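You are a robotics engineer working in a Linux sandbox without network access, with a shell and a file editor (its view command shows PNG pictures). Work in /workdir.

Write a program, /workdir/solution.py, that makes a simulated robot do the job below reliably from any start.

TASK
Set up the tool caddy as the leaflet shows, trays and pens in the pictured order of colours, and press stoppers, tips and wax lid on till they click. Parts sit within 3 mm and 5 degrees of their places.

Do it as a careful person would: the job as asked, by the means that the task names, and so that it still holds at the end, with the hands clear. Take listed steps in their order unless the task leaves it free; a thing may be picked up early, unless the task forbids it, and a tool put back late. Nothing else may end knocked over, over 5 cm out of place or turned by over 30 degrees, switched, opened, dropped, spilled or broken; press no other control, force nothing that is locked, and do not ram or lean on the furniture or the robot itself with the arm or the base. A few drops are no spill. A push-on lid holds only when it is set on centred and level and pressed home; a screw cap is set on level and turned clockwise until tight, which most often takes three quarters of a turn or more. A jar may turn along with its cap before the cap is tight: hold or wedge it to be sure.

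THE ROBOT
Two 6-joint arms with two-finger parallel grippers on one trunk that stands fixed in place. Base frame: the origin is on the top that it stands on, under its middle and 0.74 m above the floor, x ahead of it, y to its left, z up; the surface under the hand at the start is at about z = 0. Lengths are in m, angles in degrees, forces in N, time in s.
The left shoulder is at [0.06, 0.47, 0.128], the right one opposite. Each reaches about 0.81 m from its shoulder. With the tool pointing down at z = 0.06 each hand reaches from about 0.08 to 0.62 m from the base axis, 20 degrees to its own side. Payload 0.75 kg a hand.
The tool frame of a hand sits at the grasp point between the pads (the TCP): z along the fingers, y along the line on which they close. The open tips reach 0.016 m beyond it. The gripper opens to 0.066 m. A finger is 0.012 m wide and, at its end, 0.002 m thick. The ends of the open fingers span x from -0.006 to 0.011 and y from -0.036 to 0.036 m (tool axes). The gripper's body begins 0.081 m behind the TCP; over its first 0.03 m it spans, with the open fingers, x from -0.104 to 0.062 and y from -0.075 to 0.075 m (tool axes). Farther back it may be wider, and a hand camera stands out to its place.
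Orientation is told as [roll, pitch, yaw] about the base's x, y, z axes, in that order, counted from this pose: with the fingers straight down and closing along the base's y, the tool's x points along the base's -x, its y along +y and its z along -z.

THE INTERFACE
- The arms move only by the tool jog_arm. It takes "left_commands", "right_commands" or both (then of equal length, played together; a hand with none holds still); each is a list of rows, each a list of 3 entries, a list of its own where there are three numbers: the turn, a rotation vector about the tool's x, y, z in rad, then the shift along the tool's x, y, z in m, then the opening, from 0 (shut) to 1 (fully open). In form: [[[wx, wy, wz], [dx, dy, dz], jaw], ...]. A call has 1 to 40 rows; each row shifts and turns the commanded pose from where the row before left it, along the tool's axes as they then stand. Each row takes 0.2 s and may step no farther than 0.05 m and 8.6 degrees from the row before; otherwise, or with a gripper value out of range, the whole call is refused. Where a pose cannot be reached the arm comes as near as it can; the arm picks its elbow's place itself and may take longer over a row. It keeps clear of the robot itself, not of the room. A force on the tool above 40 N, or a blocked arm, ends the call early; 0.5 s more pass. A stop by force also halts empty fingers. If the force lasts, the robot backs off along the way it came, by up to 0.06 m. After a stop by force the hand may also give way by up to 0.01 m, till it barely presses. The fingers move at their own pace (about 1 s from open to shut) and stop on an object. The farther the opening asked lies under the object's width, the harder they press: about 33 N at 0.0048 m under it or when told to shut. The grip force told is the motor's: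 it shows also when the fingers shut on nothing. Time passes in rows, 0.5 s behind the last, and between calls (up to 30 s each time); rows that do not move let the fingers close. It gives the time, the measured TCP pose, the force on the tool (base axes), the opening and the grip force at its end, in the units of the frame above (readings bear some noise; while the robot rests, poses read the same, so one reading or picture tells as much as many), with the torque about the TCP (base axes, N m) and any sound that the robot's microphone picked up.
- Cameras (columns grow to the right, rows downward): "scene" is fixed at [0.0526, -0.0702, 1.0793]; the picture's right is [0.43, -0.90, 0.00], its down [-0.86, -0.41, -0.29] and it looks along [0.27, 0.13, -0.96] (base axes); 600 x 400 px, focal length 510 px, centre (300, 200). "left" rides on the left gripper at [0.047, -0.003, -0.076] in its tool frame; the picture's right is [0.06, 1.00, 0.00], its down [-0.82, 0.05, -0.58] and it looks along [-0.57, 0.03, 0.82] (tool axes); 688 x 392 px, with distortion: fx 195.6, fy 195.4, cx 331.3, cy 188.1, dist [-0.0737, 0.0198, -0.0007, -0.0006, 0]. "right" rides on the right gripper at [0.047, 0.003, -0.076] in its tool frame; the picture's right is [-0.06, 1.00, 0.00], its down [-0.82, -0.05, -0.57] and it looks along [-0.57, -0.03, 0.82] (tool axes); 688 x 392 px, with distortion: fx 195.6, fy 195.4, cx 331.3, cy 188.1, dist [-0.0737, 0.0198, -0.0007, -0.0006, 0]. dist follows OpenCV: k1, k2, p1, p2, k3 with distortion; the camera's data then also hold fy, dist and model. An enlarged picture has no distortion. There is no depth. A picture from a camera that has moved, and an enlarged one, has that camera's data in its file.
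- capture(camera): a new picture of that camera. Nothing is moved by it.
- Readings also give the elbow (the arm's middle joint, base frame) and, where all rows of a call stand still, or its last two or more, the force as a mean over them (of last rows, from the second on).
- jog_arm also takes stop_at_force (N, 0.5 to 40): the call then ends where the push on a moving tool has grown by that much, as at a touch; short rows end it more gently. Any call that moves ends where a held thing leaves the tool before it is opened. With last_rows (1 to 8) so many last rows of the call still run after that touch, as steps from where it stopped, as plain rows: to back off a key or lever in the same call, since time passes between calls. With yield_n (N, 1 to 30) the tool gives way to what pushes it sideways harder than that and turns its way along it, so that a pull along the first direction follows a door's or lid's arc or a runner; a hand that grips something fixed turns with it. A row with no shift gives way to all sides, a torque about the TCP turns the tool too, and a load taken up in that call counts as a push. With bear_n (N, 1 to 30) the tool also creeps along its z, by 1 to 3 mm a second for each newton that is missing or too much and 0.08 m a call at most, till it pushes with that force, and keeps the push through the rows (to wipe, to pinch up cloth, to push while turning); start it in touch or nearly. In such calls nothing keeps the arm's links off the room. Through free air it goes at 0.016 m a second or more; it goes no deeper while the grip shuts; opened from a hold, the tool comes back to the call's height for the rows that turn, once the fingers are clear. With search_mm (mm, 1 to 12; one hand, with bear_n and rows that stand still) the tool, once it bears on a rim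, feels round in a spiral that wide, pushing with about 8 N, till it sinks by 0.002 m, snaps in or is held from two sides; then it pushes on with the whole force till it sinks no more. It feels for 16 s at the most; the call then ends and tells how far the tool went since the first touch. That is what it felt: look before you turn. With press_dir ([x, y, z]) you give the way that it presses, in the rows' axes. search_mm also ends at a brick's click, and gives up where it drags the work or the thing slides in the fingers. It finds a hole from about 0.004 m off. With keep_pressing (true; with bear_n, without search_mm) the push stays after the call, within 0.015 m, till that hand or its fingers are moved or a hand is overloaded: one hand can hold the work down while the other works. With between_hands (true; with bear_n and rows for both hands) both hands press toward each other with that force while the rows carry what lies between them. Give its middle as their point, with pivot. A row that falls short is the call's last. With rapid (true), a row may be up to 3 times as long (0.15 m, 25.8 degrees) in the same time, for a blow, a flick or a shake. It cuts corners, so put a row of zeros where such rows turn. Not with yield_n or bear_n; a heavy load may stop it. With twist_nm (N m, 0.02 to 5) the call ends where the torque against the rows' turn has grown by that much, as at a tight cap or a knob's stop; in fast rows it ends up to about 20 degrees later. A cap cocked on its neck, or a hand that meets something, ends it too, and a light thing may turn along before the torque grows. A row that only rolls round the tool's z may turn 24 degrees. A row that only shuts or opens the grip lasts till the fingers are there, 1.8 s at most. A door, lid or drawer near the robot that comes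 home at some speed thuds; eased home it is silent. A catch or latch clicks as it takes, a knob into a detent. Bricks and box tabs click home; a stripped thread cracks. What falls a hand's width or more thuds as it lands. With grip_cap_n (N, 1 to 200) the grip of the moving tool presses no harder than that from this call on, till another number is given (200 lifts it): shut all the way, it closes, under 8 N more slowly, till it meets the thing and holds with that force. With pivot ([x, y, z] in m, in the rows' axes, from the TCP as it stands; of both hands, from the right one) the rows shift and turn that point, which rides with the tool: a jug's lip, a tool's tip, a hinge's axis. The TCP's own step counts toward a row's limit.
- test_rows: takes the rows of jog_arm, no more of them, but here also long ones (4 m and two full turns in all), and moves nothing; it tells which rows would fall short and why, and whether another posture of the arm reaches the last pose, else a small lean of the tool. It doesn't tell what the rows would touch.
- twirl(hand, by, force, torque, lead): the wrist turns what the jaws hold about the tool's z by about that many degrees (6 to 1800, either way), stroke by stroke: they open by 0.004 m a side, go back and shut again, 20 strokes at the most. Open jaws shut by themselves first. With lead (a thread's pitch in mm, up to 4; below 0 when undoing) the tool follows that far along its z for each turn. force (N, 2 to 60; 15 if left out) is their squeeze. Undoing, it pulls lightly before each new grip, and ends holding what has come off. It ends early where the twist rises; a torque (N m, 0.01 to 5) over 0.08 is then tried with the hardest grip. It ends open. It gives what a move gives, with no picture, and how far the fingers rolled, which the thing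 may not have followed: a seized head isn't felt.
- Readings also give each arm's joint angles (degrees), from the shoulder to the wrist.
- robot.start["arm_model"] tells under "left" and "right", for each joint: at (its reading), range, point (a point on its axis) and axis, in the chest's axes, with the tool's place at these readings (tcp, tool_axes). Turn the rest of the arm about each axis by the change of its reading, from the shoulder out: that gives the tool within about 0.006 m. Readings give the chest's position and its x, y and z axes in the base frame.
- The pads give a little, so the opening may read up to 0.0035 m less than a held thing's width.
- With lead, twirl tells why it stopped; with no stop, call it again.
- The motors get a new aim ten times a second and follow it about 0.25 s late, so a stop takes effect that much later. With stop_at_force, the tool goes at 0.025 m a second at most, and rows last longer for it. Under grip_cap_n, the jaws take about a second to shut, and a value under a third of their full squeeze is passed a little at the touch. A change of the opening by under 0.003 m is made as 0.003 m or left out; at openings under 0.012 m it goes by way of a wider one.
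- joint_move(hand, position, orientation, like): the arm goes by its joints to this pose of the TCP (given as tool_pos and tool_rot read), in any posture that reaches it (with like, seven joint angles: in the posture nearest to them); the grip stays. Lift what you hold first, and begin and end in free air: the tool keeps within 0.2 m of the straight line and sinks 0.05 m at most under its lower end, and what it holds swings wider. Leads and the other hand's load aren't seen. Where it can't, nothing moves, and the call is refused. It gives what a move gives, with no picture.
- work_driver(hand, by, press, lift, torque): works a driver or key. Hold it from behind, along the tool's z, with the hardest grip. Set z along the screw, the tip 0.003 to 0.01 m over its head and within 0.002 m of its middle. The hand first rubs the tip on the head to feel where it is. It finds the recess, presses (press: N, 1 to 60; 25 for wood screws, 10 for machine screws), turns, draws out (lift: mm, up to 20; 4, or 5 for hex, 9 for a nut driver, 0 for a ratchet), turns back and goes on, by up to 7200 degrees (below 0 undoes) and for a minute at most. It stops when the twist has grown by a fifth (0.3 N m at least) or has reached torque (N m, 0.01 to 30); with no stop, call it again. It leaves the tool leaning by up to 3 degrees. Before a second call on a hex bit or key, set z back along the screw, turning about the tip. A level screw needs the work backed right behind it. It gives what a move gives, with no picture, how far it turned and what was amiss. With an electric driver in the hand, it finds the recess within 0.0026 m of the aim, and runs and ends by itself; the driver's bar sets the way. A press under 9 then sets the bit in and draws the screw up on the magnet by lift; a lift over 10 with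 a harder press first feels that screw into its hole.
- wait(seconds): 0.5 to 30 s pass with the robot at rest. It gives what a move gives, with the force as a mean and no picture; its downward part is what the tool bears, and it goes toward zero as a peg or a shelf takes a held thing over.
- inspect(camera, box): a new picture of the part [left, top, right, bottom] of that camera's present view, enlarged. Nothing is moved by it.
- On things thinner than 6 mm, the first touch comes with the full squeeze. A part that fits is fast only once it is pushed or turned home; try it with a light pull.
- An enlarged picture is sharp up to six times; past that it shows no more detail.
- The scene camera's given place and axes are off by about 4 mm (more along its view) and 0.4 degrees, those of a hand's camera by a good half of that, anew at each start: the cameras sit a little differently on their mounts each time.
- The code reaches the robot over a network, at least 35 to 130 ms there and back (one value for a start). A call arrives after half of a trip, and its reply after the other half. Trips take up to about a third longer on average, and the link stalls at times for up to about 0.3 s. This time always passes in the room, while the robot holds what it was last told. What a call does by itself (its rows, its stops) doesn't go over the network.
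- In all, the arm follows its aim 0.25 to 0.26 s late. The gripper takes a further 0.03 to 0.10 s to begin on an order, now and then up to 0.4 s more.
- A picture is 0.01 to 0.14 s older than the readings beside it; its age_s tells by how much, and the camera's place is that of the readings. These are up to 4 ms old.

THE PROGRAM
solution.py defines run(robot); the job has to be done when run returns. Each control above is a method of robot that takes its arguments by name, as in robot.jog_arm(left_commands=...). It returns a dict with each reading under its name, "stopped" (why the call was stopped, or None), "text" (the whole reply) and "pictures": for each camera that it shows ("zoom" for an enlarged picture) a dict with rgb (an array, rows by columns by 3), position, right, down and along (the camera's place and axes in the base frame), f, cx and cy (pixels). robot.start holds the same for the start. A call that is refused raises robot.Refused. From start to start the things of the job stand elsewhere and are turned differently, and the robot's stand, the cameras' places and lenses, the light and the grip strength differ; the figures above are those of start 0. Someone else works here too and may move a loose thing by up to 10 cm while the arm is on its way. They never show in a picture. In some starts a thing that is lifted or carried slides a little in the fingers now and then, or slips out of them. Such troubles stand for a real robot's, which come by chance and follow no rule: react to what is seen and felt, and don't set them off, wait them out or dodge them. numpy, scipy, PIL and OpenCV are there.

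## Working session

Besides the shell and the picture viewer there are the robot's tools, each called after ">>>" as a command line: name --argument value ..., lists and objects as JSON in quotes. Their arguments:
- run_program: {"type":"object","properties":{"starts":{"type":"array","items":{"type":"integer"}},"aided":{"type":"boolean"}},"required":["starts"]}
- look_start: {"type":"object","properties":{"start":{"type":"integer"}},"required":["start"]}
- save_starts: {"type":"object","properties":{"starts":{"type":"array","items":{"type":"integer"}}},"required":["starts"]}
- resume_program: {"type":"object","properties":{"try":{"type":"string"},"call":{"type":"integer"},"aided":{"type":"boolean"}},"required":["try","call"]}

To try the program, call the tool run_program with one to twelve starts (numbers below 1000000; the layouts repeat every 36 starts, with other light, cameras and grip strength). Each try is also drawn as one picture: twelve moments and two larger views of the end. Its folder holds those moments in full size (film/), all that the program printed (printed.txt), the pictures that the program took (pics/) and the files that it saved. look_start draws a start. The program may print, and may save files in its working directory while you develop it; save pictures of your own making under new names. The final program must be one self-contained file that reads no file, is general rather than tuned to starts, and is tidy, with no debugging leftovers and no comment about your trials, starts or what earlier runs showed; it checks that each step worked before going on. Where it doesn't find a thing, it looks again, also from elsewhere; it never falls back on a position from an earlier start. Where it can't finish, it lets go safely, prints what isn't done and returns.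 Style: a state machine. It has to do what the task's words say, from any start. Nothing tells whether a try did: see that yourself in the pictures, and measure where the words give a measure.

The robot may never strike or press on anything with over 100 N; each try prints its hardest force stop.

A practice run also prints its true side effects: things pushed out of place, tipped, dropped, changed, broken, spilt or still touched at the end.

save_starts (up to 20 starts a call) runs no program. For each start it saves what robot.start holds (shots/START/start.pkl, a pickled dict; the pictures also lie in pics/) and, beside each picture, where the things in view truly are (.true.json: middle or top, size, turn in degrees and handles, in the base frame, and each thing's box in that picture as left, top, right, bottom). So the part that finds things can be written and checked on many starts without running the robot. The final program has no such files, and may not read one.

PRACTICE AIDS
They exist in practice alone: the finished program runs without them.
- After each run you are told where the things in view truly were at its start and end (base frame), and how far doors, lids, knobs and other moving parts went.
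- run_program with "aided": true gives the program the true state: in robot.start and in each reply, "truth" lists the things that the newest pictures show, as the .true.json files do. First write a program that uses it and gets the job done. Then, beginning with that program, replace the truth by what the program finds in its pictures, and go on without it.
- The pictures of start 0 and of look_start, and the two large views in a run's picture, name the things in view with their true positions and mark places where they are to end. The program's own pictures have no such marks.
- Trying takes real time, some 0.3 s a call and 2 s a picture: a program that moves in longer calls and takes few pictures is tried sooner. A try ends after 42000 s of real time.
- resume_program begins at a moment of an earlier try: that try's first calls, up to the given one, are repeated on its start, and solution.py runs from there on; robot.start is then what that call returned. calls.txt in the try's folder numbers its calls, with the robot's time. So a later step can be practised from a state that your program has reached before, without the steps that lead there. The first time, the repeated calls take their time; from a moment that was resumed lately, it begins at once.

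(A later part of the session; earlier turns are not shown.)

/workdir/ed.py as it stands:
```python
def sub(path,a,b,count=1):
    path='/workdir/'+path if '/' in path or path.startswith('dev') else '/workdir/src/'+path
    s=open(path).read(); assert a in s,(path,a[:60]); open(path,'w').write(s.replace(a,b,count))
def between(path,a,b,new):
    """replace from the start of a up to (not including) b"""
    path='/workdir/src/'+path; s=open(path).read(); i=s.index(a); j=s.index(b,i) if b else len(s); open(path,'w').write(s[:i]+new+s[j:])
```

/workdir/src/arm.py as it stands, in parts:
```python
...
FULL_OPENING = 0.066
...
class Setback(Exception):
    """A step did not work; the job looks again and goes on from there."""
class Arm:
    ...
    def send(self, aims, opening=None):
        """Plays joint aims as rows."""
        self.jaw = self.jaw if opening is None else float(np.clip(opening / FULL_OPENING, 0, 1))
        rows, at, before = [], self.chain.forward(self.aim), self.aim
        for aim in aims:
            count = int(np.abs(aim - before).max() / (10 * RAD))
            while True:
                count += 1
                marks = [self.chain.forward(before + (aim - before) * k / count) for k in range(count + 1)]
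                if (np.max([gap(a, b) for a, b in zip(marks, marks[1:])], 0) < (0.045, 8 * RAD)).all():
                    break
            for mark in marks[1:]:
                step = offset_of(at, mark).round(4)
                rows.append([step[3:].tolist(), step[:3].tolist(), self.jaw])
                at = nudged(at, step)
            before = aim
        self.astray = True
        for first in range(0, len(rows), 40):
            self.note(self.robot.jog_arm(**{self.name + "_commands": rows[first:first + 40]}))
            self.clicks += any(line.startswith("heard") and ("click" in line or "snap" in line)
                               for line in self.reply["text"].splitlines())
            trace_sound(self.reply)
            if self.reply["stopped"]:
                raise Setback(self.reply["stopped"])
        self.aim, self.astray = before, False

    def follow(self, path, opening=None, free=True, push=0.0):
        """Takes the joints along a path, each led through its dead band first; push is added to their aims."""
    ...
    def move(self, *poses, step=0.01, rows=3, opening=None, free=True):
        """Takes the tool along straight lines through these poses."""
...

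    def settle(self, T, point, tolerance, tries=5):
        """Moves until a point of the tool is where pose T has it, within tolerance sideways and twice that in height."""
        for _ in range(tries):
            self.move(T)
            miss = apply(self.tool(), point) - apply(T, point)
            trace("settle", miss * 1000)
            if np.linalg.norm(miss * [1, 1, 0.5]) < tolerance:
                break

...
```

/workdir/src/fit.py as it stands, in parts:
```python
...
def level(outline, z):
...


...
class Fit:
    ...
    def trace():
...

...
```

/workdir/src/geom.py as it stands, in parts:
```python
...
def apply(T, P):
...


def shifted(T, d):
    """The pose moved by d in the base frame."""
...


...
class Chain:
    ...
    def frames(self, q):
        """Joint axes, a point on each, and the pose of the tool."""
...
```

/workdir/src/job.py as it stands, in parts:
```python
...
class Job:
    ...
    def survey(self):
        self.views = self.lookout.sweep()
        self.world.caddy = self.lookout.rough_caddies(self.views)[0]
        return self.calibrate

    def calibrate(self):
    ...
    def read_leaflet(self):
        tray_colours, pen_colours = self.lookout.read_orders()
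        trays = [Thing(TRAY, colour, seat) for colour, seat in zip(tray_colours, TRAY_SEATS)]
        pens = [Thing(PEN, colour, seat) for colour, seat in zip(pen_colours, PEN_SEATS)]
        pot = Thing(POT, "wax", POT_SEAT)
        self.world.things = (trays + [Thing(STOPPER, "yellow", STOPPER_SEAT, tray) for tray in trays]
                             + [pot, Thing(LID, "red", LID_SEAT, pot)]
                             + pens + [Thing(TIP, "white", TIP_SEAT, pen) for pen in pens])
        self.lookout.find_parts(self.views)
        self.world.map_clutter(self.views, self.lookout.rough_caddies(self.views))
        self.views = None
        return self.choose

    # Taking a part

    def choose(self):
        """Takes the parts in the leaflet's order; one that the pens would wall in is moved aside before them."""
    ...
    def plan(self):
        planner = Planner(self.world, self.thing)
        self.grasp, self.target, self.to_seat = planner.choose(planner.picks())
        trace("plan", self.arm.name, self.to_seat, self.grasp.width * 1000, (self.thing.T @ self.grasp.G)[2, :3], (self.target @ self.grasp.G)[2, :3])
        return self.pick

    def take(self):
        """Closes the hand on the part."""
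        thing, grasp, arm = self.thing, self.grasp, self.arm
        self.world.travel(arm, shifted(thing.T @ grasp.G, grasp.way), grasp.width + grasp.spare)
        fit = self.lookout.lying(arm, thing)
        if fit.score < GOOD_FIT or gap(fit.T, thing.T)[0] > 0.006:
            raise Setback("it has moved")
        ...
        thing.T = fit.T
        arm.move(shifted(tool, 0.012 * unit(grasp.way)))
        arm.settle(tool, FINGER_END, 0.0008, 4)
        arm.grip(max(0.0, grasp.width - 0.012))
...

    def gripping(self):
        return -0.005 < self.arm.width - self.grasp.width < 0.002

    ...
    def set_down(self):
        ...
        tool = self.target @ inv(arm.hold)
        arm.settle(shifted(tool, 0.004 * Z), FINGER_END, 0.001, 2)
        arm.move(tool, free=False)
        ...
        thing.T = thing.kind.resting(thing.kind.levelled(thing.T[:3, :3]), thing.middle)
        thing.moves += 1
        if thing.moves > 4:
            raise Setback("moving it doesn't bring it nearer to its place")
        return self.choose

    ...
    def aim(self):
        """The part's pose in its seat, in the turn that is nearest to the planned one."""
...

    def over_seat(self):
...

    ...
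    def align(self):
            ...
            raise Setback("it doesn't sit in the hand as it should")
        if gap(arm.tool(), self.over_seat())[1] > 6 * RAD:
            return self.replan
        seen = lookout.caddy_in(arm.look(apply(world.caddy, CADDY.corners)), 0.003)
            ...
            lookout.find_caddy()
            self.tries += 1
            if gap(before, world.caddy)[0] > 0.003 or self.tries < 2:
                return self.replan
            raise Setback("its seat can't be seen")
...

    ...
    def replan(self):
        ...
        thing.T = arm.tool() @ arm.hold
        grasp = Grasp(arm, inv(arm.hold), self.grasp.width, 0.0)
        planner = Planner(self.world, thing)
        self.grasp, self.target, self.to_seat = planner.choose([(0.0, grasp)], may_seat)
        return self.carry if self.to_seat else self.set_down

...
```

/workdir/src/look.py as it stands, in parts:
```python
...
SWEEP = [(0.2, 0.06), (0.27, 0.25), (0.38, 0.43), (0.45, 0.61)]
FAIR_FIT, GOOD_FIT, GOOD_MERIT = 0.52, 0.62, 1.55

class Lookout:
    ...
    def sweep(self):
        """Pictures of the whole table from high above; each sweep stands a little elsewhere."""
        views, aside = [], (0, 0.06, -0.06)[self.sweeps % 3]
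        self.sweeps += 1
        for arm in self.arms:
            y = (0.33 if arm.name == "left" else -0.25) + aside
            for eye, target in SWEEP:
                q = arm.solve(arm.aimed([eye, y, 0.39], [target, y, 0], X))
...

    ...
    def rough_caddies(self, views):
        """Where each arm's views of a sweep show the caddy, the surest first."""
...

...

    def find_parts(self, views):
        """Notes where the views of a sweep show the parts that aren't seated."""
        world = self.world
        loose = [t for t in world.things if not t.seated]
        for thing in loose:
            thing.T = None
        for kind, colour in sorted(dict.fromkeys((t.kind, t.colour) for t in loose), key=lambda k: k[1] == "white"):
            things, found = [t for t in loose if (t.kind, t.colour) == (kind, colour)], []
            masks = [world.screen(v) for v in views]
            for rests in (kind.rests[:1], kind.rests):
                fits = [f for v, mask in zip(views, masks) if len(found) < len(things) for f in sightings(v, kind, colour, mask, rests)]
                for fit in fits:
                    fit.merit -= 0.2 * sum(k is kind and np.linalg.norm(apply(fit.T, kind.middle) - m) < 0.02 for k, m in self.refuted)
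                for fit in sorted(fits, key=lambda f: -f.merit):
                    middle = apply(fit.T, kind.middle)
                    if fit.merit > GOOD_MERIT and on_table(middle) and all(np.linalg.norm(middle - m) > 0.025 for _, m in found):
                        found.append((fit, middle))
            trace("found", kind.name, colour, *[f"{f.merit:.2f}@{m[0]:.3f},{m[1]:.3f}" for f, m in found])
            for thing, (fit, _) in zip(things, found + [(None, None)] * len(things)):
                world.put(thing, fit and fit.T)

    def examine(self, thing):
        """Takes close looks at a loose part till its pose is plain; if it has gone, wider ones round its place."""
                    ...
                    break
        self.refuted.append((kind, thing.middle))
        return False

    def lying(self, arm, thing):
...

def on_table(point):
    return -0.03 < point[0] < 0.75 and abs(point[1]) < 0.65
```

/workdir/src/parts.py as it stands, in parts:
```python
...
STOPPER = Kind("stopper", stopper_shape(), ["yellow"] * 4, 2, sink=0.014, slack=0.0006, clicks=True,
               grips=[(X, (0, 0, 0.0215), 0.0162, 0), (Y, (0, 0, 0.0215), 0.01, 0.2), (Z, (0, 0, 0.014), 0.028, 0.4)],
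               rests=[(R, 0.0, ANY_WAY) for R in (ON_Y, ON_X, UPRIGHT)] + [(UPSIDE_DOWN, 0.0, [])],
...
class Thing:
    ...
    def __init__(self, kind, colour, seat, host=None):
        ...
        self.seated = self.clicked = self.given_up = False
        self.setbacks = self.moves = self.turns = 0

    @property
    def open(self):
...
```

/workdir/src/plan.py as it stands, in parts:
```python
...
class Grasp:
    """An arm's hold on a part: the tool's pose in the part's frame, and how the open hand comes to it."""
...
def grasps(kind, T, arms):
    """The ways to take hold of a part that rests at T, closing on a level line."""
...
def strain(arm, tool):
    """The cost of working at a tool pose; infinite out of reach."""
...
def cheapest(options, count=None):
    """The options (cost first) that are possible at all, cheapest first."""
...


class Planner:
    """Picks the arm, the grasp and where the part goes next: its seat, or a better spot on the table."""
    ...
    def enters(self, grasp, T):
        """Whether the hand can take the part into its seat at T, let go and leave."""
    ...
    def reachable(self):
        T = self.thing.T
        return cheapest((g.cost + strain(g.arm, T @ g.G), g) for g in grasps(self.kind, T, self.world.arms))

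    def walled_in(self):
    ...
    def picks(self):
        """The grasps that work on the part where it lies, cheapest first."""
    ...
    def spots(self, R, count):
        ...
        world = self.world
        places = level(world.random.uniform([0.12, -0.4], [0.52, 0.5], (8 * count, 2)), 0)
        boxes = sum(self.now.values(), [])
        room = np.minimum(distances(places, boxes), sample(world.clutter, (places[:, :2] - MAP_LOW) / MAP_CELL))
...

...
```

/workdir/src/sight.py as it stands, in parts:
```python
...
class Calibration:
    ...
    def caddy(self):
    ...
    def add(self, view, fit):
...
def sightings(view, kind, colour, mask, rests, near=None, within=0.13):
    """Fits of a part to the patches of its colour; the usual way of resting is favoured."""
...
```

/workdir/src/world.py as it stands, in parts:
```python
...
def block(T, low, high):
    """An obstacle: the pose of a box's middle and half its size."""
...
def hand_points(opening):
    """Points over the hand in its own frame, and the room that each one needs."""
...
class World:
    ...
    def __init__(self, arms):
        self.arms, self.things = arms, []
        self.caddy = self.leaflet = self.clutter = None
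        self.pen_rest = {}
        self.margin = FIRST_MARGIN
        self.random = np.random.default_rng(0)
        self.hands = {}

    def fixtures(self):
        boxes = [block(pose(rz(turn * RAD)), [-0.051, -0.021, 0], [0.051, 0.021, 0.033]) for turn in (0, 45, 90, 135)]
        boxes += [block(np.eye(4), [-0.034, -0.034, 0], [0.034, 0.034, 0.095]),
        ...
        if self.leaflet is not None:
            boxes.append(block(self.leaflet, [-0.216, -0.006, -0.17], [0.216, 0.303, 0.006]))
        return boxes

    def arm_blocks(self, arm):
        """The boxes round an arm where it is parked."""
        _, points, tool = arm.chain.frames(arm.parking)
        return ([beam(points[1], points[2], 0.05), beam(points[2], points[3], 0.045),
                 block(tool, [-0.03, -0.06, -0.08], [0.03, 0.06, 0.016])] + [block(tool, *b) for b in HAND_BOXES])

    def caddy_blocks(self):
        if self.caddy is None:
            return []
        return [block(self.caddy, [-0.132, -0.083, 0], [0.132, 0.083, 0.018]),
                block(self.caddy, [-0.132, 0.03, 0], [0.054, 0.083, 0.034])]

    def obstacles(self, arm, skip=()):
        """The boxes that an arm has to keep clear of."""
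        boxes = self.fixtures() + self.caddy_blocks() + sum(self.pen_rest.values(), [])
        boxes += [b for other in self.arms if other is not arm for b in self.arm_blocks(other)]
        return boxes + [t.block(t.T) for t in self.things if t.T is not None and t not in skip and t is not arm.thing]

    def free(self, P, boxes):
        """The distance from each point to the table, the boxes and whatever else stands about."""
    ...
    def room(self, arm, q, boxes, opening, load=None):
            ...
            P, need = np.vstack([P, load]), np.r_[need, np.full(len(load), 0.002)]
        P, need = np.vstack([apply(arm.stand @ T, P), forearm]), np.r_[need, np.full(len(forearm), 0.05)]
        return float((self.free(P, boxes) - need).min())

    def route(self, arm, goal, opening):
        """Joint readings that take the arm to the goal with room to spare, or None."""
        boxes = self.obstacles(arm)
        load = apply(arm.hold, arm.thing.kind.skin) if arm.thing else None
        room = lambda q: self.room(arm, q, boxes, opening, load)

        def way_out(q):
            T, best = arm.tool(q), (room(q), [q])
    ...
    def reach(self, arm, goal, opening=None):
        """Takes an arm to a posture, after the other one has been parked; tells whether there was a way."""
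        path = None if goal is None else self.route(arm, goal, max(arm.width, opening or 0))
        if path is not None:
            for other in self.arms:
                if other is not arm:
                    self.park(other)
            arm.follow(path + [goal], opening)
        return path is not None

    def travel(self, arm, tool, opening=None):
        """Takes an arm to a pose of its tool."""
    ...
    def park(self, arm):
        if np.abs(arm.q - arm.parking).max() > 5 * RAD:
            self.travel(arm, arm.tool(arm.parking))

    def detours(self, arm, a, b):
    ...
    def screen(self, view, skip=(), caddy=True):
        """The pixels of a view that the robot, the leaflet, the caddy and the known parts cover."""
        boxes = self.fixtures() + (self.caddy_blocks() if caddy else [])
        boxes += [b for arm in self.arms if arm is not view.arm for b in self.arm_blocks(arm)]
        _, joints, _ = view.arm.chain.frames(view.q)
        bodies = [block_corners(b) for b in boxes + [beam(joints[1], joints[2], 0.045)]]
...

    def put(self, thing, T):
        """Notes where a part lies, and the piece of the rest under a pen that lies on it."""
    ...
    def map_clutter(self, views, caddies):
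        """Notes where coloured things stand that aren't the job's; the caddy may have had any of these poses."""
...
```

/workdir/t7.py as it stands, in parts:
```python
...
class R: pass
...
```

```bash
cd /workdir && cat > e1.py <<'E'
from ed import *
# the robot's own keep-out
sub('world.py','''        P, need = np.vstack([apply(arm.stand @ T, P), forearm]), np.r_[need, np.full(len(forearm), 0.05)]
        return float((self.free(P, boxes) - need).min())
''','''        P, need = np.vstack([apply(arm.stand @ T, P), forearm]), np.r_[need, np.full(len(forearm), 0.05)]
        return float(min((self.free(P, boxes) - need).min(), self.barred(apply(T, self.open_hand))))

    def barred(self, P):
        """How far these points of a hand stay outside the domes that the robot keeps clear round its feet and mast."""
        domes = np.array([[*arm.chain.shoulder[:2], 0.08, 0.121] for arm in self.arms] + [[0, 0, 0.1, 0.06]])
        d = P - domes[:, None, :3]
        d[..., 2] = np.maximum(d[..., 2], 0)
        return (np.linalg.norm(d, axis=2).min(1) - domes[:, 3]).min()
''')
sub('world.py','''        self.hands = {}
''','''        self.hands, self.open_hand = {}, hand_points(FULL_OPENING)[0][::3]
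''')
sub('world.py','''        self.caddy = self.leaflet = self.clutter = None
''','''        self.caddy = self.leaflet = self.clutter = None
        self.middle = 0.0
''')
sub('world.py','''            boxes.append(block(self.leaflet, [-0.216, -0.006, -0.17], [0.216, 0.303, 0.006]))
        return boxes
''','''            boxes.append(block(self.leaflet, [-0.216, -0.006, -0.17], [0.216, 0.303, 0.006]))
        return boxes

    def neighbours(self):
        """The room that other kits' leaflets may take on either side."""
        if self.leaflet is None:
            return []
        return [block(shifted(self.leaflet, [0, self.middle + side - self.leaflet[1, 3], 0]), [-0.3, -0.006, -0.17], [0.3, 0.303, 0.03])
                for side in (-0.9, 0.97)]

    def in_area(self, point):
        """Whether a point lies in this job's part of the table."""
        return -0.05 < point[0] < 0.75 and abs(point[1] - self.middle) < 0.63
''')
sub('world.py','''    def arm_blocks(self, arm):
        """The boxes round an arm where it is parked."""
        _, points, tool = arm.chain.frames(arm.parking)
''','''    def arm_blocks(self, arm, q):
        """The boxes round an arm in a posture."""
        _, points, tool = arm.chain.frames(q)
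''')
sub('world.py','''        """The boxes that an arm has to keep clear of."""
        boxes = self.fixtures() + self.caddy_blocks() + sum(self.pen_rest.values(), [])
        boxes += [b for other in self.arms if other is not arm for b in self.arm_blocks(other)]
''','''        """The boxes that an arm has to keep clear of once the other one is parked."""
        boxes = self.fixtures() + self.neighbours() + self.caddy_blocks() + sum(self.pen_rest.values(), [])
        boxes += self.arm_blocks(self.other(arm), self.other(arm).parking)
''')
sub('world.py','''    def fixtures(self):
''','''    def other(self, arm):
        return self.arms[arm is self.arms[0]]

    def fixtures(self):
''')
sub('world.py','''    def route(self, arm, goal, opening):
        """Joint readings that take the arm to the goal with room to spare, or None."""
        boxes = self.obstacles(arm)
''','''    def route(self, arm, goal, opening, boxes):
        """Joint readings that take the arm to the goal with room to spare, or None."""
''')
sub('world.py','''self.route(arm, goal, max(arm.width, opening or 0))
        if path is not None:
            for other in self.arms:
                if other is not arm:
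                    self.park(other)
''','''self.route(arm, goal, max(arm.width, opening or 0), self.obstacles(arm))
        if path is not None:
            self.park(self.other(arm))
''')
sub('world.py','''            self.travel(arm, arm.tool(arm.parking))
''','''            other = self.other(arm)
            path = self.route(arm, arm.parking, arm.width, self.obstacles(arm) + self.arm_blocks(other, other.q))
            if path is None:
                raise Setback(f"the {arm.name} arm can't get clear")
            arm.follow(path + [arm.parking])
''')
sub('world.py','''        boxes += [b for arm in self.arms if arm is not view.arm for b in self.arm_blocks(arm)]
''','''        boxes += self.arm_blocks(self.other(view.arm), self.other(view.arm).parking)
''')
sub('arm.py','''            if self.reply["stopped"]:
                raise Setback(self.reply["stopped"])
''','''            if self.reply["stopped"] or "out of reach" in self.reply["text"]:
                raise Setback(self.reply["stopped"] or "the arm fell short")
''')
between('arm.py','    def settle','    def grip','''    def settle(self, T, point, tolerance):
        """Moves until a point of the tool is where pose T has it, within tolerance sideways and twice that in height."""
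        for tries in range(12):
            self.move(T)
            miss = apply(self.tool(), point) - apply(T, point)
            trace("settle", miss * 1000)
            if np.linalg.norm(miss * [1, 1, 0.5]) < tolerance + 0.00007 * tries:
                break

''')
sub('job.py','FINGER_END, 0.0008, 4)','FINGER_END, 0.0009)')
sub('job.py','FINGER_END, 0.001, 2)','FINGER_END, 0.0015)')
sub('parts.py','(X, (0, 0, 0.0215), 0.0162, 0), (Y, (0, 0, 0.0215), 0.01, 0.2)','(X, (0, 0, 0.0225), 0.0162, 0), (Y, (0, 0, 0.0225), 0.01, 0.2)')
sub('parts.py','''        self.setbacks = self.moves = self.turns = 0
''','''        self.setbacks = self.moves = self.turns = 0
        self.failed = []
''')
sub('plan.py','''        return cheapest((g.cost + strain(g.arm, T @ g.G), g) for g in grasps(self.kind, T, self.world.arms))
''','''        like = lambda g, arm, R: g.arm is arm and np.trace(R.T @ (T @ g.G)[:3, :3]) > 1 + 2 * math.cos(20 * RAD)
        return cheapest((g.cost + strain(g.arm, T @ g.G) + 0.6 * sum(like(g, *f) for f in self.thing.failed), g)
                        for g in grasps(self.kind, T, self.world.arms))
''')
sub('plan.py','''        places = level(world.random.uniform([0.12, -0.4], [0.52, 0.5], (8 * count, 2)), 0)
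''','''        places = level(world.random.uniform([0.12, -0.4], [0.52, 0.45], (8 * count, 2)), 0) + world.middle * Y
''')
sub('job.py','''        self.grasp, self.target, self.to_seat = planner.choose(planner.picks())
''','''        self.grasp, self.target, self.to_seat = planner.choose(planner.picks())
        self.thing.failed.append((self.arm, (self.thing.T @ self.grasp.G)[:3, :3]))
''')
sub('job.py','''        thing.moves += 1
''','''        thing.moves += 1
        thing.failed = thing.failed[:-1] * self.to_seat
''') if False else None
sub('job.py','''        if gap(arm.tool(), self.over_seat())[1] > 6 * RAD:
''','''        if gap(arm.tool(), self.over_seat())[1] > 6 * RAD or not Planner(world, thing).enters(self.present_grasp(), self.aim()):
''')
sub('job.py','''        grasp = Grasp(arm, inv(arm.hold), self.grasp.width, 0.0)
        planner = Planner(self.world, thing)
        self.grasp, self.target, self.to_seat = planner.choose([(0.0, grasp)], may_seat)
''','''        self.grasp, self.target, self.to_seat = Planner(self.world, thing).choose([(0.0, self.present_grasp())], may_seat)
''')
sub('job.py','''    def gripping(self):
''','''    def present_grasp(self):
        return Grasp(self.arm, inv(self.arm.hold), self.grasp.width, 0.0)

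    def gripping(self):
''')
sub('job.py','''        self.tries += 1
        if self.tries > 3:
''','''        self.tries += 2 if left < kind.sink / 3 else 1
        if self.tries > 3:
''')
# sweeps and the search
sub('look.py','''        views, aside = [], (0, 0.06, -0.06)[self.sweeps % 3]
        self.sweeps += 1
        for arm in self.arms:
            y = (0.33 if arm.name == "left" else -0.25) + aside
''','''        views, lanes = [], LANES[self.sweeps % len(LANES)]
        self.sweeps += 1
        for arm, y in zip(self.arms, np.add(lanes, self.world.middle)):
''')
sub('look.py','''FAIR_FIT, GOOD_FIT''','''LANES = [(0.33, -0.25), (0.52, -0.42), (0.17, -0.12), (0.42, -0.33)]
FAIR_FIT, GOOD_FIT''')
between('look.py','    def find_parts','    def examine','''    def find_parts(self, views):
        """Notes where the views of a sweep show the parts whose places aren't known."""
        world = self.world
        missing = [t for t in world.things if t.T is None]
        for kind, colour in sorted(dict.fromkeys((t.kind, t.colour) for t in missing), key=lambda k: k[1] == "white"):
            masks = [world.screen(v) for v in views]
            for rests in (kind.rests[:1], kind.rests):
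                things = [t for t in missing if (t.kind, t.colour) == (kind, colour) and t.T is None]
                fits = [f for v, mask in zip(views, masks) if things for f in sightings(v, kind, colour, mask, rests)]
                for fit in fits:
                    fit.middle = apply(fit.T, kind.middle)
                    fit.merit -= 0.2 * sum(k is kind and np.linalg.norm(fit.middle - m) < 0.02 for k, m in self.refuted)
                for fit in sorted(fits, key=lambda f: -f.merit):
                    taken = any(t.kind is kind and t.T is not None and np.linalg.norm(fit.middle - t.middle) < 0.02 for t in world.things)
                    if things and fit.merit > GOOD_MERIT and world.in_area(fit.middle) and not taken:
                        trace("found", kind.name, colour, fit.merit, fit.middle * 1000)
                        world.put(things.pop(0), fit.T)

''')
sub('look.py','''        self.refuted.append((kind, thing.middle))
''','''        self.refuted.append((kind, thing.middle))
        thing.T = None
''')
between('look.py','''

def on_table''',None,'')
sub('job.py','''        self.lookout.find_parts(self.views)
        self.world.map_clutter(self.views, self.lookout.rough_caddies(self.views))
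''','''        self.lookout.find_parts(self.views)
        caddies = self.lookout.rough_caddies(self.views)
        while self.lookout.sweeps < 3 and any(t.T is None for t in self.world.things):
            views = self.lookout.sweep()
            self.lookout.find_parts(views)
            self.views += views
        self.world.map_clutter(self.views, caddies)
''')
sub('job.py','''        self.world.caddy = self.lookout.rough_caddies(self.views)[0]
''','''        self.world.caddy = self.lookout.rough_caddies(self.views)[0]
        self.world.middle = self.world.caddy[1, 3]
''')
E
python3 e1.py; sed -n 1,60p t7.py
```

```text
# offline check of the planner on all layouts from the truth
from dev import *
from plan import *
from mont import load
from truthlist import truth
import time
leaf=pickle.load(open('leaf.pkl','rb'))
class R: pass
def setup(i):
    r=R(); r.start=load(i); arms=[Arm(r,'left'),Arm(r,'right')]; w=World(arms); tr=truth(i)
    c=[t for t in tr if t['name']=='tool caddy'][0]; w.caddy=pose(rz(c['yaw']*RAD),c['centre'][:2]+[0])
    w.leaflet=pose(rz(heading(leaf[i][:3,0])+math.pi/2)@SHEET_LEAN,[leaf[i][0,3],leaf[i][1,3],0.004]); w.clutter=np.ones((450,237),np.float32)
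    for kind,name,R0,fl in ((TRAY,'spouted tray',np.eye(3),0),(STOPPER,'spout stopper',rx(90*RAD),0),(POT,'wax pot',np.eye(3),0),(LID,'wax pot lid',np.eye(3),0),(PEN,'resin pen',rx(90*RAD),0.012),(TIP,'placer tip',ry(90*RAD),0)):
        for k,t in enumerate([t for t in tr if t['name']==name]):
            th=Thing(kind,kind.colours[k],None); w.things.append(th); w.put(th,kind.resting(rz(t['yaw']*RAD)@R0,np.array(t['centre']),fl))
            th.seat={TRAY:lambda:TRAY_SEATS[k],STOPPER:lambda:TRAY_SEATS[k]@STOPPER_SEAT,POT:lambda:POT_SEAT,LID:lambda:POT_SEAT@LID_SEAT,PEN:lambda:PEN_SEATS[k],TIP:lambda:PEN_SEATS[k]@TIP_SEAT}[kind]()
    return w
tilt=lambda T:round(math.degrees(math.acos(min(1,-T[2,2])))*(1 if T[2,0]>=0 else -1))
def do(w,th,most=4):
    s=th.kind.name[:2]+':'
    for n in range(most):
        P=Planner(w,th)
        try: g,T,final=P.choose(P.picks())
        except Setback: return s+'FAIL'
        s+=g.arm.name[0].upper()+(f'<{g.width*1000:.0f}>' if g.cost>0.35 else '')+('' if g.way[2]==HOVER else '~')+('' if g.spare>0.01 else '!')+(f'{tilt(th.T@g.G)}/{tilt(T@g.G)}' if tilt(th.T@g.G) or tilt(T@g.G) else '')+('' if final else '>' if abs(T[2,:3]@th.T[2,:3])>.9 else '^>'); th.T=T
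        if final: break
    return s
if __name__=='__main__':
  for i in map(int,sys.argv[1:]):
    w=setup(i); out=[]; t0=time.time()
    for th in w.things:
        if th.kind is PEN:
            out+=['ASIDE '+do(w,t,1) for t in w.things if t.open and t is not th and Planner(w,t).walled_in()]
        s=do(w,th)
        th.T=w.caddy@th.seat; th.seated=True; out+=[s] if any(c in s for c in 'F<~!^') or s.count('>')>1 else ['+' if '>' in s else '.']
    print(i,*out,round(time.time()-t0),flush=True)
```

```bash
cd /workdir && sed -i 's/thing\.failed/thing.tried/; s/self\.failed/self.tried/' src/*.py && python3 - <<'E'
from ed import *
sub('job.py','''        thing.moves += 1
''','''        thing.moves, thing.tried = thing.moves + 1, []
''')
E
sed -i "s/w.clutter=np.ones/w.middle=w.caddy[1,3]; w.clutter=np.ones/" t7.py; (python3 t7.py $(seq 0 2 35) > a.txt 2>&1 &  python3 t7.py $(seq 1 2 35) > b.txt 2>&1; wait); sort -n a.txt b.txt
```

```text
0 . . . . . + + + . . . . . . . 8
1 . tr:L<21>-15/-15 . . . . . + . + . + . . . 9
2 . . tr:L<2>23/23>R . . . . + . . ASIDE ti:R15/15> . . . + . 10
3 . . . . st:L<28>30/30>L-45/45 + + + . . . . + . . 7
4 . . . tr:R<2>23/23 . + . + . . + . . + . 8
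5 . . . . + . . . . . . . + + + 10
6 . . . . . . . + . . . . + + + 9
7 . . . . . . . . . . . . + . + 7
8 . . . tr:R<21>8/8 + . + . . ASIDE ti:R23/23> . . . . . . 9
9 . . . . . . st:R!-45/45 + . + . . . . . 8
10 . . . . + . . . . + . . . . . 8
11 . . . . . . st:L<28>>L-45/45 . . . . . ti:L<26>-8/-8>L-45/45 . . 7
12 . . . . . . + + . + . . . . . 9
13 . tr:L<2> . tr:L<2>23/23 . . . + . + . . . . . 8
14 . . . . + . . + . . . . . . . 8
15 . . . . . + + . . . . . . ti:R!-45/45 + 8
16 . . . . . . . + . + . . . . . 9
17 . . . tr:L<2> . + st:R!-45/45 st:R45/-45^>L . . . . . + . 13
18 . . . . . . . . . + . + ti:R<26>8/8>R-52/38 . + 11
19 . . . . . . . + . . . . . . . 7
20 . . . tr:L<2>15/15 + . . + . + . . . . . 11
21 . . . . . . . + . . . . . . . 6
22 . . . tr:L<2>15/15 . . . . . + . + . . . 9
23 . . . . . + . . . + . . . . + 8
24 . . . . . . . + . + . . . . . 9
25 . . tr:L<2> . . + + . . . . . . + . 8
26 . . . tr:L<2>15/15 . . . + . ASIDE ti:R8/8> . . . . + + 9
27 . . . tr:L<2>15/15 . . + . . . . . . . . 7
28 . . . + st:R!30/-60 + . + . + . . . . . 12
29 tr:L<2>23/23 . . . . . st:L<28>>L-45/45 . . . . . ti:R<26>-8/-8>R-45/45 . + 8
30 tr:L>L>L<2>45/45 . . . + + . + . . . . + . . 15
31 . . . tr:L<2>15/15 . . + . . . . . + . . 8
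32 . . . . . . + st:L<28>15/15>L-45/45 . . . . . . . 8
33 . . . + . st:R~>R-45/45 + + . + + + . . . 16
34 . . . . . . + . . . . . . . . 7
35 . . . tr:L<2>15/15 st:R!-38/53 . st:L!>L-45/45 . . . . . . . . 7
```

>>> run_program --starts '[3,4,5,6,13,29]'

```text
start 3: the program ran to its end; ended at 1580 s after 952 calls; force stops 1, the hardest at 81 N; side effects: none; picture: runs/030_start3/film.png
truly, at the start (base frame, m): tool caddy middle [0.226, -0.001, 0.017], turned 165.0 degrees; spouted tray middle [0.232, 0.266, 0.009], turned 126.0 degrees; spouted tray middle [0.374, 0.442, 0.009], turned 18.0 degrees; spouted tray middle [0.231, 0.411, 0.009], turned -35.0 degrees; spouted tray middle [0.374, 0.18, 0.009], turned 63.0 degrees; resin pen middle [0.264, -0.363, 0.019], turned -60.0 degrees; resin pen middle [0.216, -0.278, 0.019], turned -60.0 degrees; resin pen middle [0.24, -0.321, 0.019], turned -60.0 degrees; wax pot middle [0.435, -0.066, 0.011], turned -177.0 degrees; spout stopper middle [0.653, 0.159, 0.005], turned -53.0 degrees; spout stopper middle [0.421, 0.089, 0.005], turned 77.0 degrees; spout stopper middle [0.584, 0.316, 0.005], turned 75.0 degrees; spout stopper middle [0.519, 0.313, 0.005], turned 34.0 degrees; placer tip middle [0.338, -0.166, 0.007], turned 146.0 degrees; placer tip middle [0.415, -0.416, 0.007], turned -138.0 degrees; placer tip middle [0.497, -0.376, 0.007], turned -83.0 degrees
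truly, at the end (base frame, m): tool caddy middle [0.226, -0.002, 0.017], turned 165.0 degrees; spouted tray middle [0.325, -0.002, 0.021], turned 165.0 degrees; spouted tray middle [0.263, 0.015, 0.021], turned 165.0 degrees; spouted tray middle [0.202, 0.031, 0.021], turned 165.0 degrees; spouted tray middle [0.14, 0.048, 0.021], turned 164.0 degrees; resin pen middle [0.302, -0.083, 0.068], turned 110.0 degrees; resin pen middle [0.245, -0.066, 0.068], turned -90.0 degrees; resin pen middle [0.187, -0.051, 0.068], turned -41.0 degrees; wax pot middle [0.117, -0.032, 0.023], turned 94.0 degrees; spout stopper middle [0.13, 0.013, 0.029], turned -15.0 degrees; spout stopper middle [0.192, -0.004, 0.029], turned -16.0 degrees; spout stopper middle [0.315, -0.038, 0.029], turned -15.0 degrees; spout stopper middle [0.253, -0.021, 0.029], turned -15.0 degrees; placer tip middle [0.303, -0.083, 0.129], turned -16.0 degrees; placer tip middle [0.187, -0.051, 0.129], turned -16.0 degrees; placer tip middle [0.245, -0.066, 0.129], turned -15.0 degrees
stopper of the blue tray: it has moved
stopper of the blue tray: stopped in row 21 (left hand): the force on the tool passed its limit at 81 N (the readings are from after the stop); the commanded pose is now the measured one
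tip of the teal pen: moving it doesn't bring it nearer to its place
tip of the teal pen: moving it doesn't bring it nearer to its place
tip of the teal pen: moving it doesn't bring it nearer to its place
The caddy is set up.

start 4: the program ran to its end; ended at 1149 s after 696 calls; force stops 0; side effects: none; picture: runs/030_start4/film.png
truly, at the start (base frame, m): tool caddy middle [0.314, -0.059, 0.017], turned -90.0 degrees; spouted tray middle [0.4, 0.243, 0.009], turned 52.0 degrees; spouted tray middle [0.284, 0.277, 0.009], turned 132.0 degrees; spouted tray middle [0.406, 0.355, 0.009], turned -162.0 degrees; spouted tray middle [0.158, 0.17, 0.009], turned -86.0 degrees; resin pen middle [0.417, -0.405, 0.019], turned -63.0 degrees; resin pen middle [0.373, -0.317, 0.019], turned -63.0 degrees; resin pen middle [0.396, -0.362, 0.019], turned -63.0 degrees; wax pot middle [0.443, -0.185, 0.011], turned -20.0 degrees; spout stopper middle [0.336, 0.41, 0.005], turned -13.0 degrees; spout stopper middle [0.22, 0.422, 0.005], turned -119.0 degrees; spout stopper middle [0.408, 0.147, 0.005], turned -10.0 degrees; spout stopper middle [0.548, 0.33, 0.005], turned 37.0 degrees; placer tip middle [0.177, -0.198, 0.007], turned 97.0 degrees; placer tip middle [0.229, -0.332, 0.007], turned -93.0 degrees; placer tip middle [0.266, -0.292, 0.007], turned 77.0 degrees
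truly, at the end (base frame, m): tool caddy middle [0.314, -0.059, 0.017], turned -90.0 degrees; spouted tray middle [0.289, 0.037, 0.021], turned -90.0 degrees; spouted tray middle [0.288, -0.027, 0.021], turned -90.0 degrees; spouted tray middle [0.288, -0.09, 0.021], turned -90.0 degrees; spouted tray middle [0.288, -0.154, 0.021], turned -90.0 degrees; resin pen middle [0.372, 0.037, 0.068], turned 113.0 degrees; resin pen middle [0.372, -0.024, 0.068], turned 84.0 degrees; resin pen middle [0.372, -0.083, 0.068], turned 100.0 degrees; wax pot middle [0.371, -0.156, 0.023], turned -29.0 degrees; spout stopper middle [0.325, -0.155, 0.029], turned -91.0 degrees; spout stopper middle [0.325, -0.09, 0.029], turned 89.0 degrees; spout stopper middle [0.325, -0.027, 0.029], turned 90.0 degrees; spout stopper middle [0.326, 0.037, 0.029], turned 90.0 degrees; placer tip middle [0.372, -0.083, 0.129], turned -91.0 degrees; placer tip middle [0.372, 0.037, 0.129], turned 91.0 degrees; placer tip middle [0.372, -0.023, 0.129], turned -90.0 degrees
The caddy is set up.

start 5: the program ran to its end; ended at 1087 s after 667 calls; force stops 0; side effects: none; picture: runs/030_start5/film.png
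truly, at the start (base frame, m): tool caddy middle [0.241, 0.197, 0.017], turned 1.0 degrees; spouted tray middle [0.23, 0.511, 0.009], turned -115.0 degrees; spouted tray middle [0.395, 0.51, 0.009], turned -6.0 degrees; spouted tray middle [0.463, 0.608, 0.009], turned 106.0 degrees; spouted tray middle [0.03, 0.27, 0.009], turned 175.0 degrees; resin pen middle [0.239, -0.12, 0.019], turned -102.0 degrees; resin pen middle [0.26, -0.024, 0.019], turned -102.0 degrees; resin pen middle [0.249, -0.073, 0.019], turned -102.0 degrees; wax pot middle [0.4, 0.072, 0.011], turned 0.0 degrees; spout stopper middle [0.276, 0.416, 0.005], turned -124.0 degrees; spout stopper middle [0.37, 0.704, 0.005], turned -179.0 degrees; spout stopper middle [0.205, 0.385, 0.005], turned 51.0 degrees; placer tip middle [0.341, 0.333, 0.007], turned -120.0 degrees; placer tip middle [0.334, -0.175, 0.007], turned 175.0 degrees; placer tip middle [0.466, -0.158, 0.007], turned 17.0 degrees; wax pot lid middle [0.295, 0.049, 0.006], turned -42.0 degrees
truly, at the end (base frame, m): tool caddy middle [0.241, 0.199, 0.017], turned 1.0 degrees; spouted tray middle [0.146, 0.171, 0.021], turned 1.0 degrees; spouted tray middle [0.209, 0.172, 0.021], turned 1.0 degrees; spouted tray middle [0.274, 0.172, 0.021], turned 1.0 degrees; spouted tray middle [0.338, 0.175, 0.021], turned 1.0 degrees; resin pen middle [0.145, 0.256, 0.068], turned 100.0 degrees; resin pen middle [0.205, 0.256, 0.068], turned 173.0 degrees; resin pen middle [0.264, 0.257, 0.068], turned 141.0 degrees; wax pot middle [0.337, 0.257, 0.023], turned 77.0 degrees; spout stopper middle [0.337, 0.212, 0.029], turned -179.0 degrees; spout stopper middle [0.145, 0.208, 0.029], turned -179.0 degrees; spout stopper middle [0.273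, 0.209, 0.029], turned 1.0 degrees; spout stopper middle [0.208, 0.209, 0.029], turned 1.0 degrees; placer tip middle [0.145, 0.255, 0.129], turned -180.0 degrees; placer tip middle [0.264, 0.257, 0.129], turned 1.0 degrees; placer tip middle [0.205, 0.256, 0.129], turned 0.0 degrees
tip of the teal pen: it has moved
The caddy is set up.

start 6: the program ran to its end; ended at 678 s after 440 calls; force stops 0; side effects: caddy wax lid is still touched; picture: runs/030_start6/film.png
truly, at the start (base frame, m): tool caddy middle [0.312, 0.035, 0.017], turned -11.0 degrees; spouted tray middle [0.285, 0.214, 0.009], turned 172.0 degrees; spouted tray middle [0.432, 0.211, 0.009], turned 174.0 degrees; spouted tray middle [0.312, 0.363, 0.009], turned -34.0 degrees; spouted tray middle [0.087, 0.159, 0.009], turned 132.0 degrees; resin pen middle [0.379, -0.352, 0.019], turned -104.0 degrees; resin pen middle [0.402, -0.257, 0.019], turned -104.0 degrees; resin pen middle [0.39, -0.305, 0.019], turned -104.0 degrees; wax pot middle [0.121, -0.078, 0.011], turned 154.0 degrees; spout stopper middle [0.351, 0.225, 0.005], turned 101.0 degrees; spout stopper middle [0.355, 0.177, 0.005], turned -2.0 degrees; spout stopper middle [0.418, 0.355, 0.005], turned -55.0 degrees; spout stopper middle [0.203, 0.369, 0.005], turned -78.0 degrees; placer tip middle [0.263, -0.103, 0.007], turned -49.0 degrees; placer tip middle [0.166, -0.187, 0.007], turned 154.0 degrees; placer tip middle [0.49, -0.297, 0.007], turned 69.0 degrees
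truly, at the end (base frame, m): tool caddy middle [0.312, 0.035, 0.017], turned -11.0 degrees; spouted tray middle [0.213, 0.027, 0.021], turned -11.0 degrees; spouted tray middle [0.275, 0.015, 0.021], turned -11.0 degrees; spouted tray middle [0.339, 0.002, 0.021], turned -11.0 degrees; spouted tray middle [0.402, -0.01, 0.021], turned -11.0 degrees; resin pen middle [0.379, -0.352, 0.019], turned -104.0 degrees; resin pen middle [0.402, -0.257, 0.019], turned -104.0 degrees; resin pen middle [0.39, -0.305, 0.019], turned -104.0 degrees; spout stopper middle [0.409, 0.027, 0.029], turned -11.0 degrees; spout stopper middle [0.283, 0.051, 0.029], turned -11.0 degrees; spout stopper middle [0.22, 0.063, 0.029], turned -11.0 degrees; spout stopper middle [0.346, 0.039, 0.029], turned -11.0 degrees; placer tip middle [0.263, -0.103, 0.007], turned -49.0 degrees; placer tip middle [0.166, -0.187, 0.007], turned 154.0 degrees; placer tip middle [0.49, -0.297, 0.007], turned 69.0 degrees; wax pot lid middle [0.417, 0.072, 0.059], turned -99.0 degrees
lid of the wax pot: the wax pot isn't as it should be
lid of the wax pot: the wax pot isn't as it should be
lid of the wax pot: the wax pot isn't as it should be
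lid of the wax pot: the wax pot isn't as it should be
lid of the wax pot: the wax pot isn't as it should be
lid of the wax pot: the wax pot isn't as it should be
lid of the wax pot: the wax pot isn't as it should be
lid of the wax pot: the wax pot isn't as it should be
Not done: lid of the wax pot, purple pen, orange pen, teal pen, tip of the purple pen, tip of the orange pen, tip of the teal pen

start 13: the program ran to its end; ended at 1324 s after 790 calls; force stops 0; side effects: none; picture: runs/030_start13/film.png
truly, at the start (base frame, m): tool caddy middle [0.331, -0.042, 0.017], turned -91.0 degrees; spouted tray middle [0.389, 0.214, 0.009], turned 26.0 degrees; spouted tray middle [0.463, 0.094, 0.009], turned 178.0 degrees; spouted tray middle [0.569, 0.307, 0.009], turned 110.0 degrees; spouted tray middle [0.121, 0.289, 0.009], turned 162.0 degrees; resin pen middle [0.24, -0.375, 0.019], turned -114.0 degrees; resin pen middle [0.279, -0.285, 0.019], turned -114.0 degrees; resin pen middle [0.259, -0.331, 0.019], turned -114.0 degrees; wax pot middle [0.208, -0.186, 0.011], turned -104.0 degrees; spout stopper middle [0.324, 0.149, 0.005], turned -1.0 degrees; spout stopper middle [0.265, 0.172, 0.005], turned -50.0 degrees; spout stopper middle [0.332, 0.312, 0.005], turned 78.0 degrees; spout stopper middle [0.267, 0.298, 0.005], turned -127.0 degrees; placer tip middle [0.32, -0.223, 0.007], turned -155.0 degrees; placer tip middle [0.475, -0.319, 0.007], turned 47.0 degrees; placer tip middle [0.381, -0.29, 0.007], turned -176.0 degrees
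truly, at the end (base frame, m): tool caddy middle [0.331, -0.042, 0.017], turned -91.0 degrees; spouted tray middle [0.308, 0.054, 0.021], turned -91.0 degrees; spouted tray middle [0.306, -0.009, 0.021], turned -91.0 degrees; spouted tray middle [0.305, -0.074, 0.021], turned -91.0 degrees; spouted tray middle [0.304, -0.139, 0.021], turned -91.0 degrees; resin pen middle [0.391, 0.053, 0.068], turned -177.0 degrees; resin pen middle [0.39, -0.007, 0.068], turned -162.0 degrees; resin pen middle [0.389, -0.067, 0.068], turned 95.0 degrees; wax pot middle [0.388, -0.14, 0.023], turned -100.0 degrees; spout stopper middle [0.345, 0.053, 0.029], turned 89.0 degrees; spout stopper middle [0.342, -0.075, 0.029], turned 89.0 degrees; spout stopper middle [0.341, -0.139, 0.029], turned -91.0 degrees; spout stopper middle [0.343, -0.01, 0.029], turned 89.0 degrees; placer tip middle [0.389, -0.067, 0.129], turned 88.0 degrees; placer tip middle [0.39, -0.007, 0.129], turned -91.0 degrees; placer tip middle [0.391, 0.053, 0.129], turned -90.0 degrees
tip of the teal pen: it has moved
The caddy is set up.

start 29: the program ran to its end; ended at 1057 s after 666 calls; force stops 0; side effects: none; picture: runs/030_start29/film.png
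truly, at the start (base frame, m): tool caddy middle [0.311, 0.01, 0.017], turned 178.0 degrees; spouted tray middle [0.539, 0.277, 0.009], turned 60.0 degrees; spouted tray middle [0.411, 0.163, 0.009], turned -73.0 degrees; spouted tray middle [0.296, 0.377, 0.009], turned 11.0 degrees; spouted tray middle [0.245, 0.208, 0.009], turned -176.0 degrees; resin pen middle [0.27, -0.316, 0.019], turned -94.0 degrees; resin pen middle [0.276, -0.218, 0.019], turned -94.0 degrees; resin pen middle [0.273, -0.268, 0.019], turned -94.0 degrees; wax pot middle [0.194, -0.156, 0.011], turned -26.0 degrees; spout stopper middle [0.181, 0.197, 0.005], turned 58.0 degrees; spout stopper middle [0.39, 0.36, 0.005], turned 52.0 degrees; spout stopper middle [0.211, 0.379, 0.005], turned 154.0 degrees; spout stopper middle [0.301, 0.167, 0.005], turned -168.0 degrees; placer tip middle [0.49, -0.071, 0.007], turned -55.0 degrees; placer tip middle [0.485, -0.21, 0.007], turned -84.0 degrees; placer tip middle [0.201, -0.38, 0.007], turned -156.0 degrees
truly, at the end (base frame, m): tool caddy middle [0.311, 0.01, 0.017], turned 178.0 degrees; spouted tray middle [0.408, 0.031, 0.021], turned 178.0 degrees; spouted tray middle [0.345, 0.034, 0.021], turned 178.0 degrees; spouted tray middle [0.28, 0.037, 0.021], turned 177.0 degrees; spouted tray middle [0.217, 0.039, 0.021], turned 178.0 degrees; resin pen middle [0.406, -0.052, 0.068], turned 51.0 degrees; resin pen middle [0.345, -0.049, 0.068], turned 63.0 degrees; resin pen middle [0.286, -0.047, 0.068], turned 36.0 degrees; wax pot middle [0.213, -0.045, 0.023], turned -41.0 degrees; spout stopper middle [0.278, 0.0, 0.029], turned -3.0 degrees; spout stopper middle [0.343, -0.003, 0.029], turned -3.0 degrees; spout stopper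 middle [0.215, 0.002, 0.029], turned 178.0 degrees; spout stopper middle [0.407, -0.006, 0.029], turned -2.0 degrees; placer tip middle [0.345, -0.049, 0.129], turned 180.0 degrees; placer tip middle [0.406, -0.052, 0.129], turned 177.0 degrees; placer tip middle [0.286, -0.047, 0.129], turned -1.0 degrees
The caddy is set up.
```

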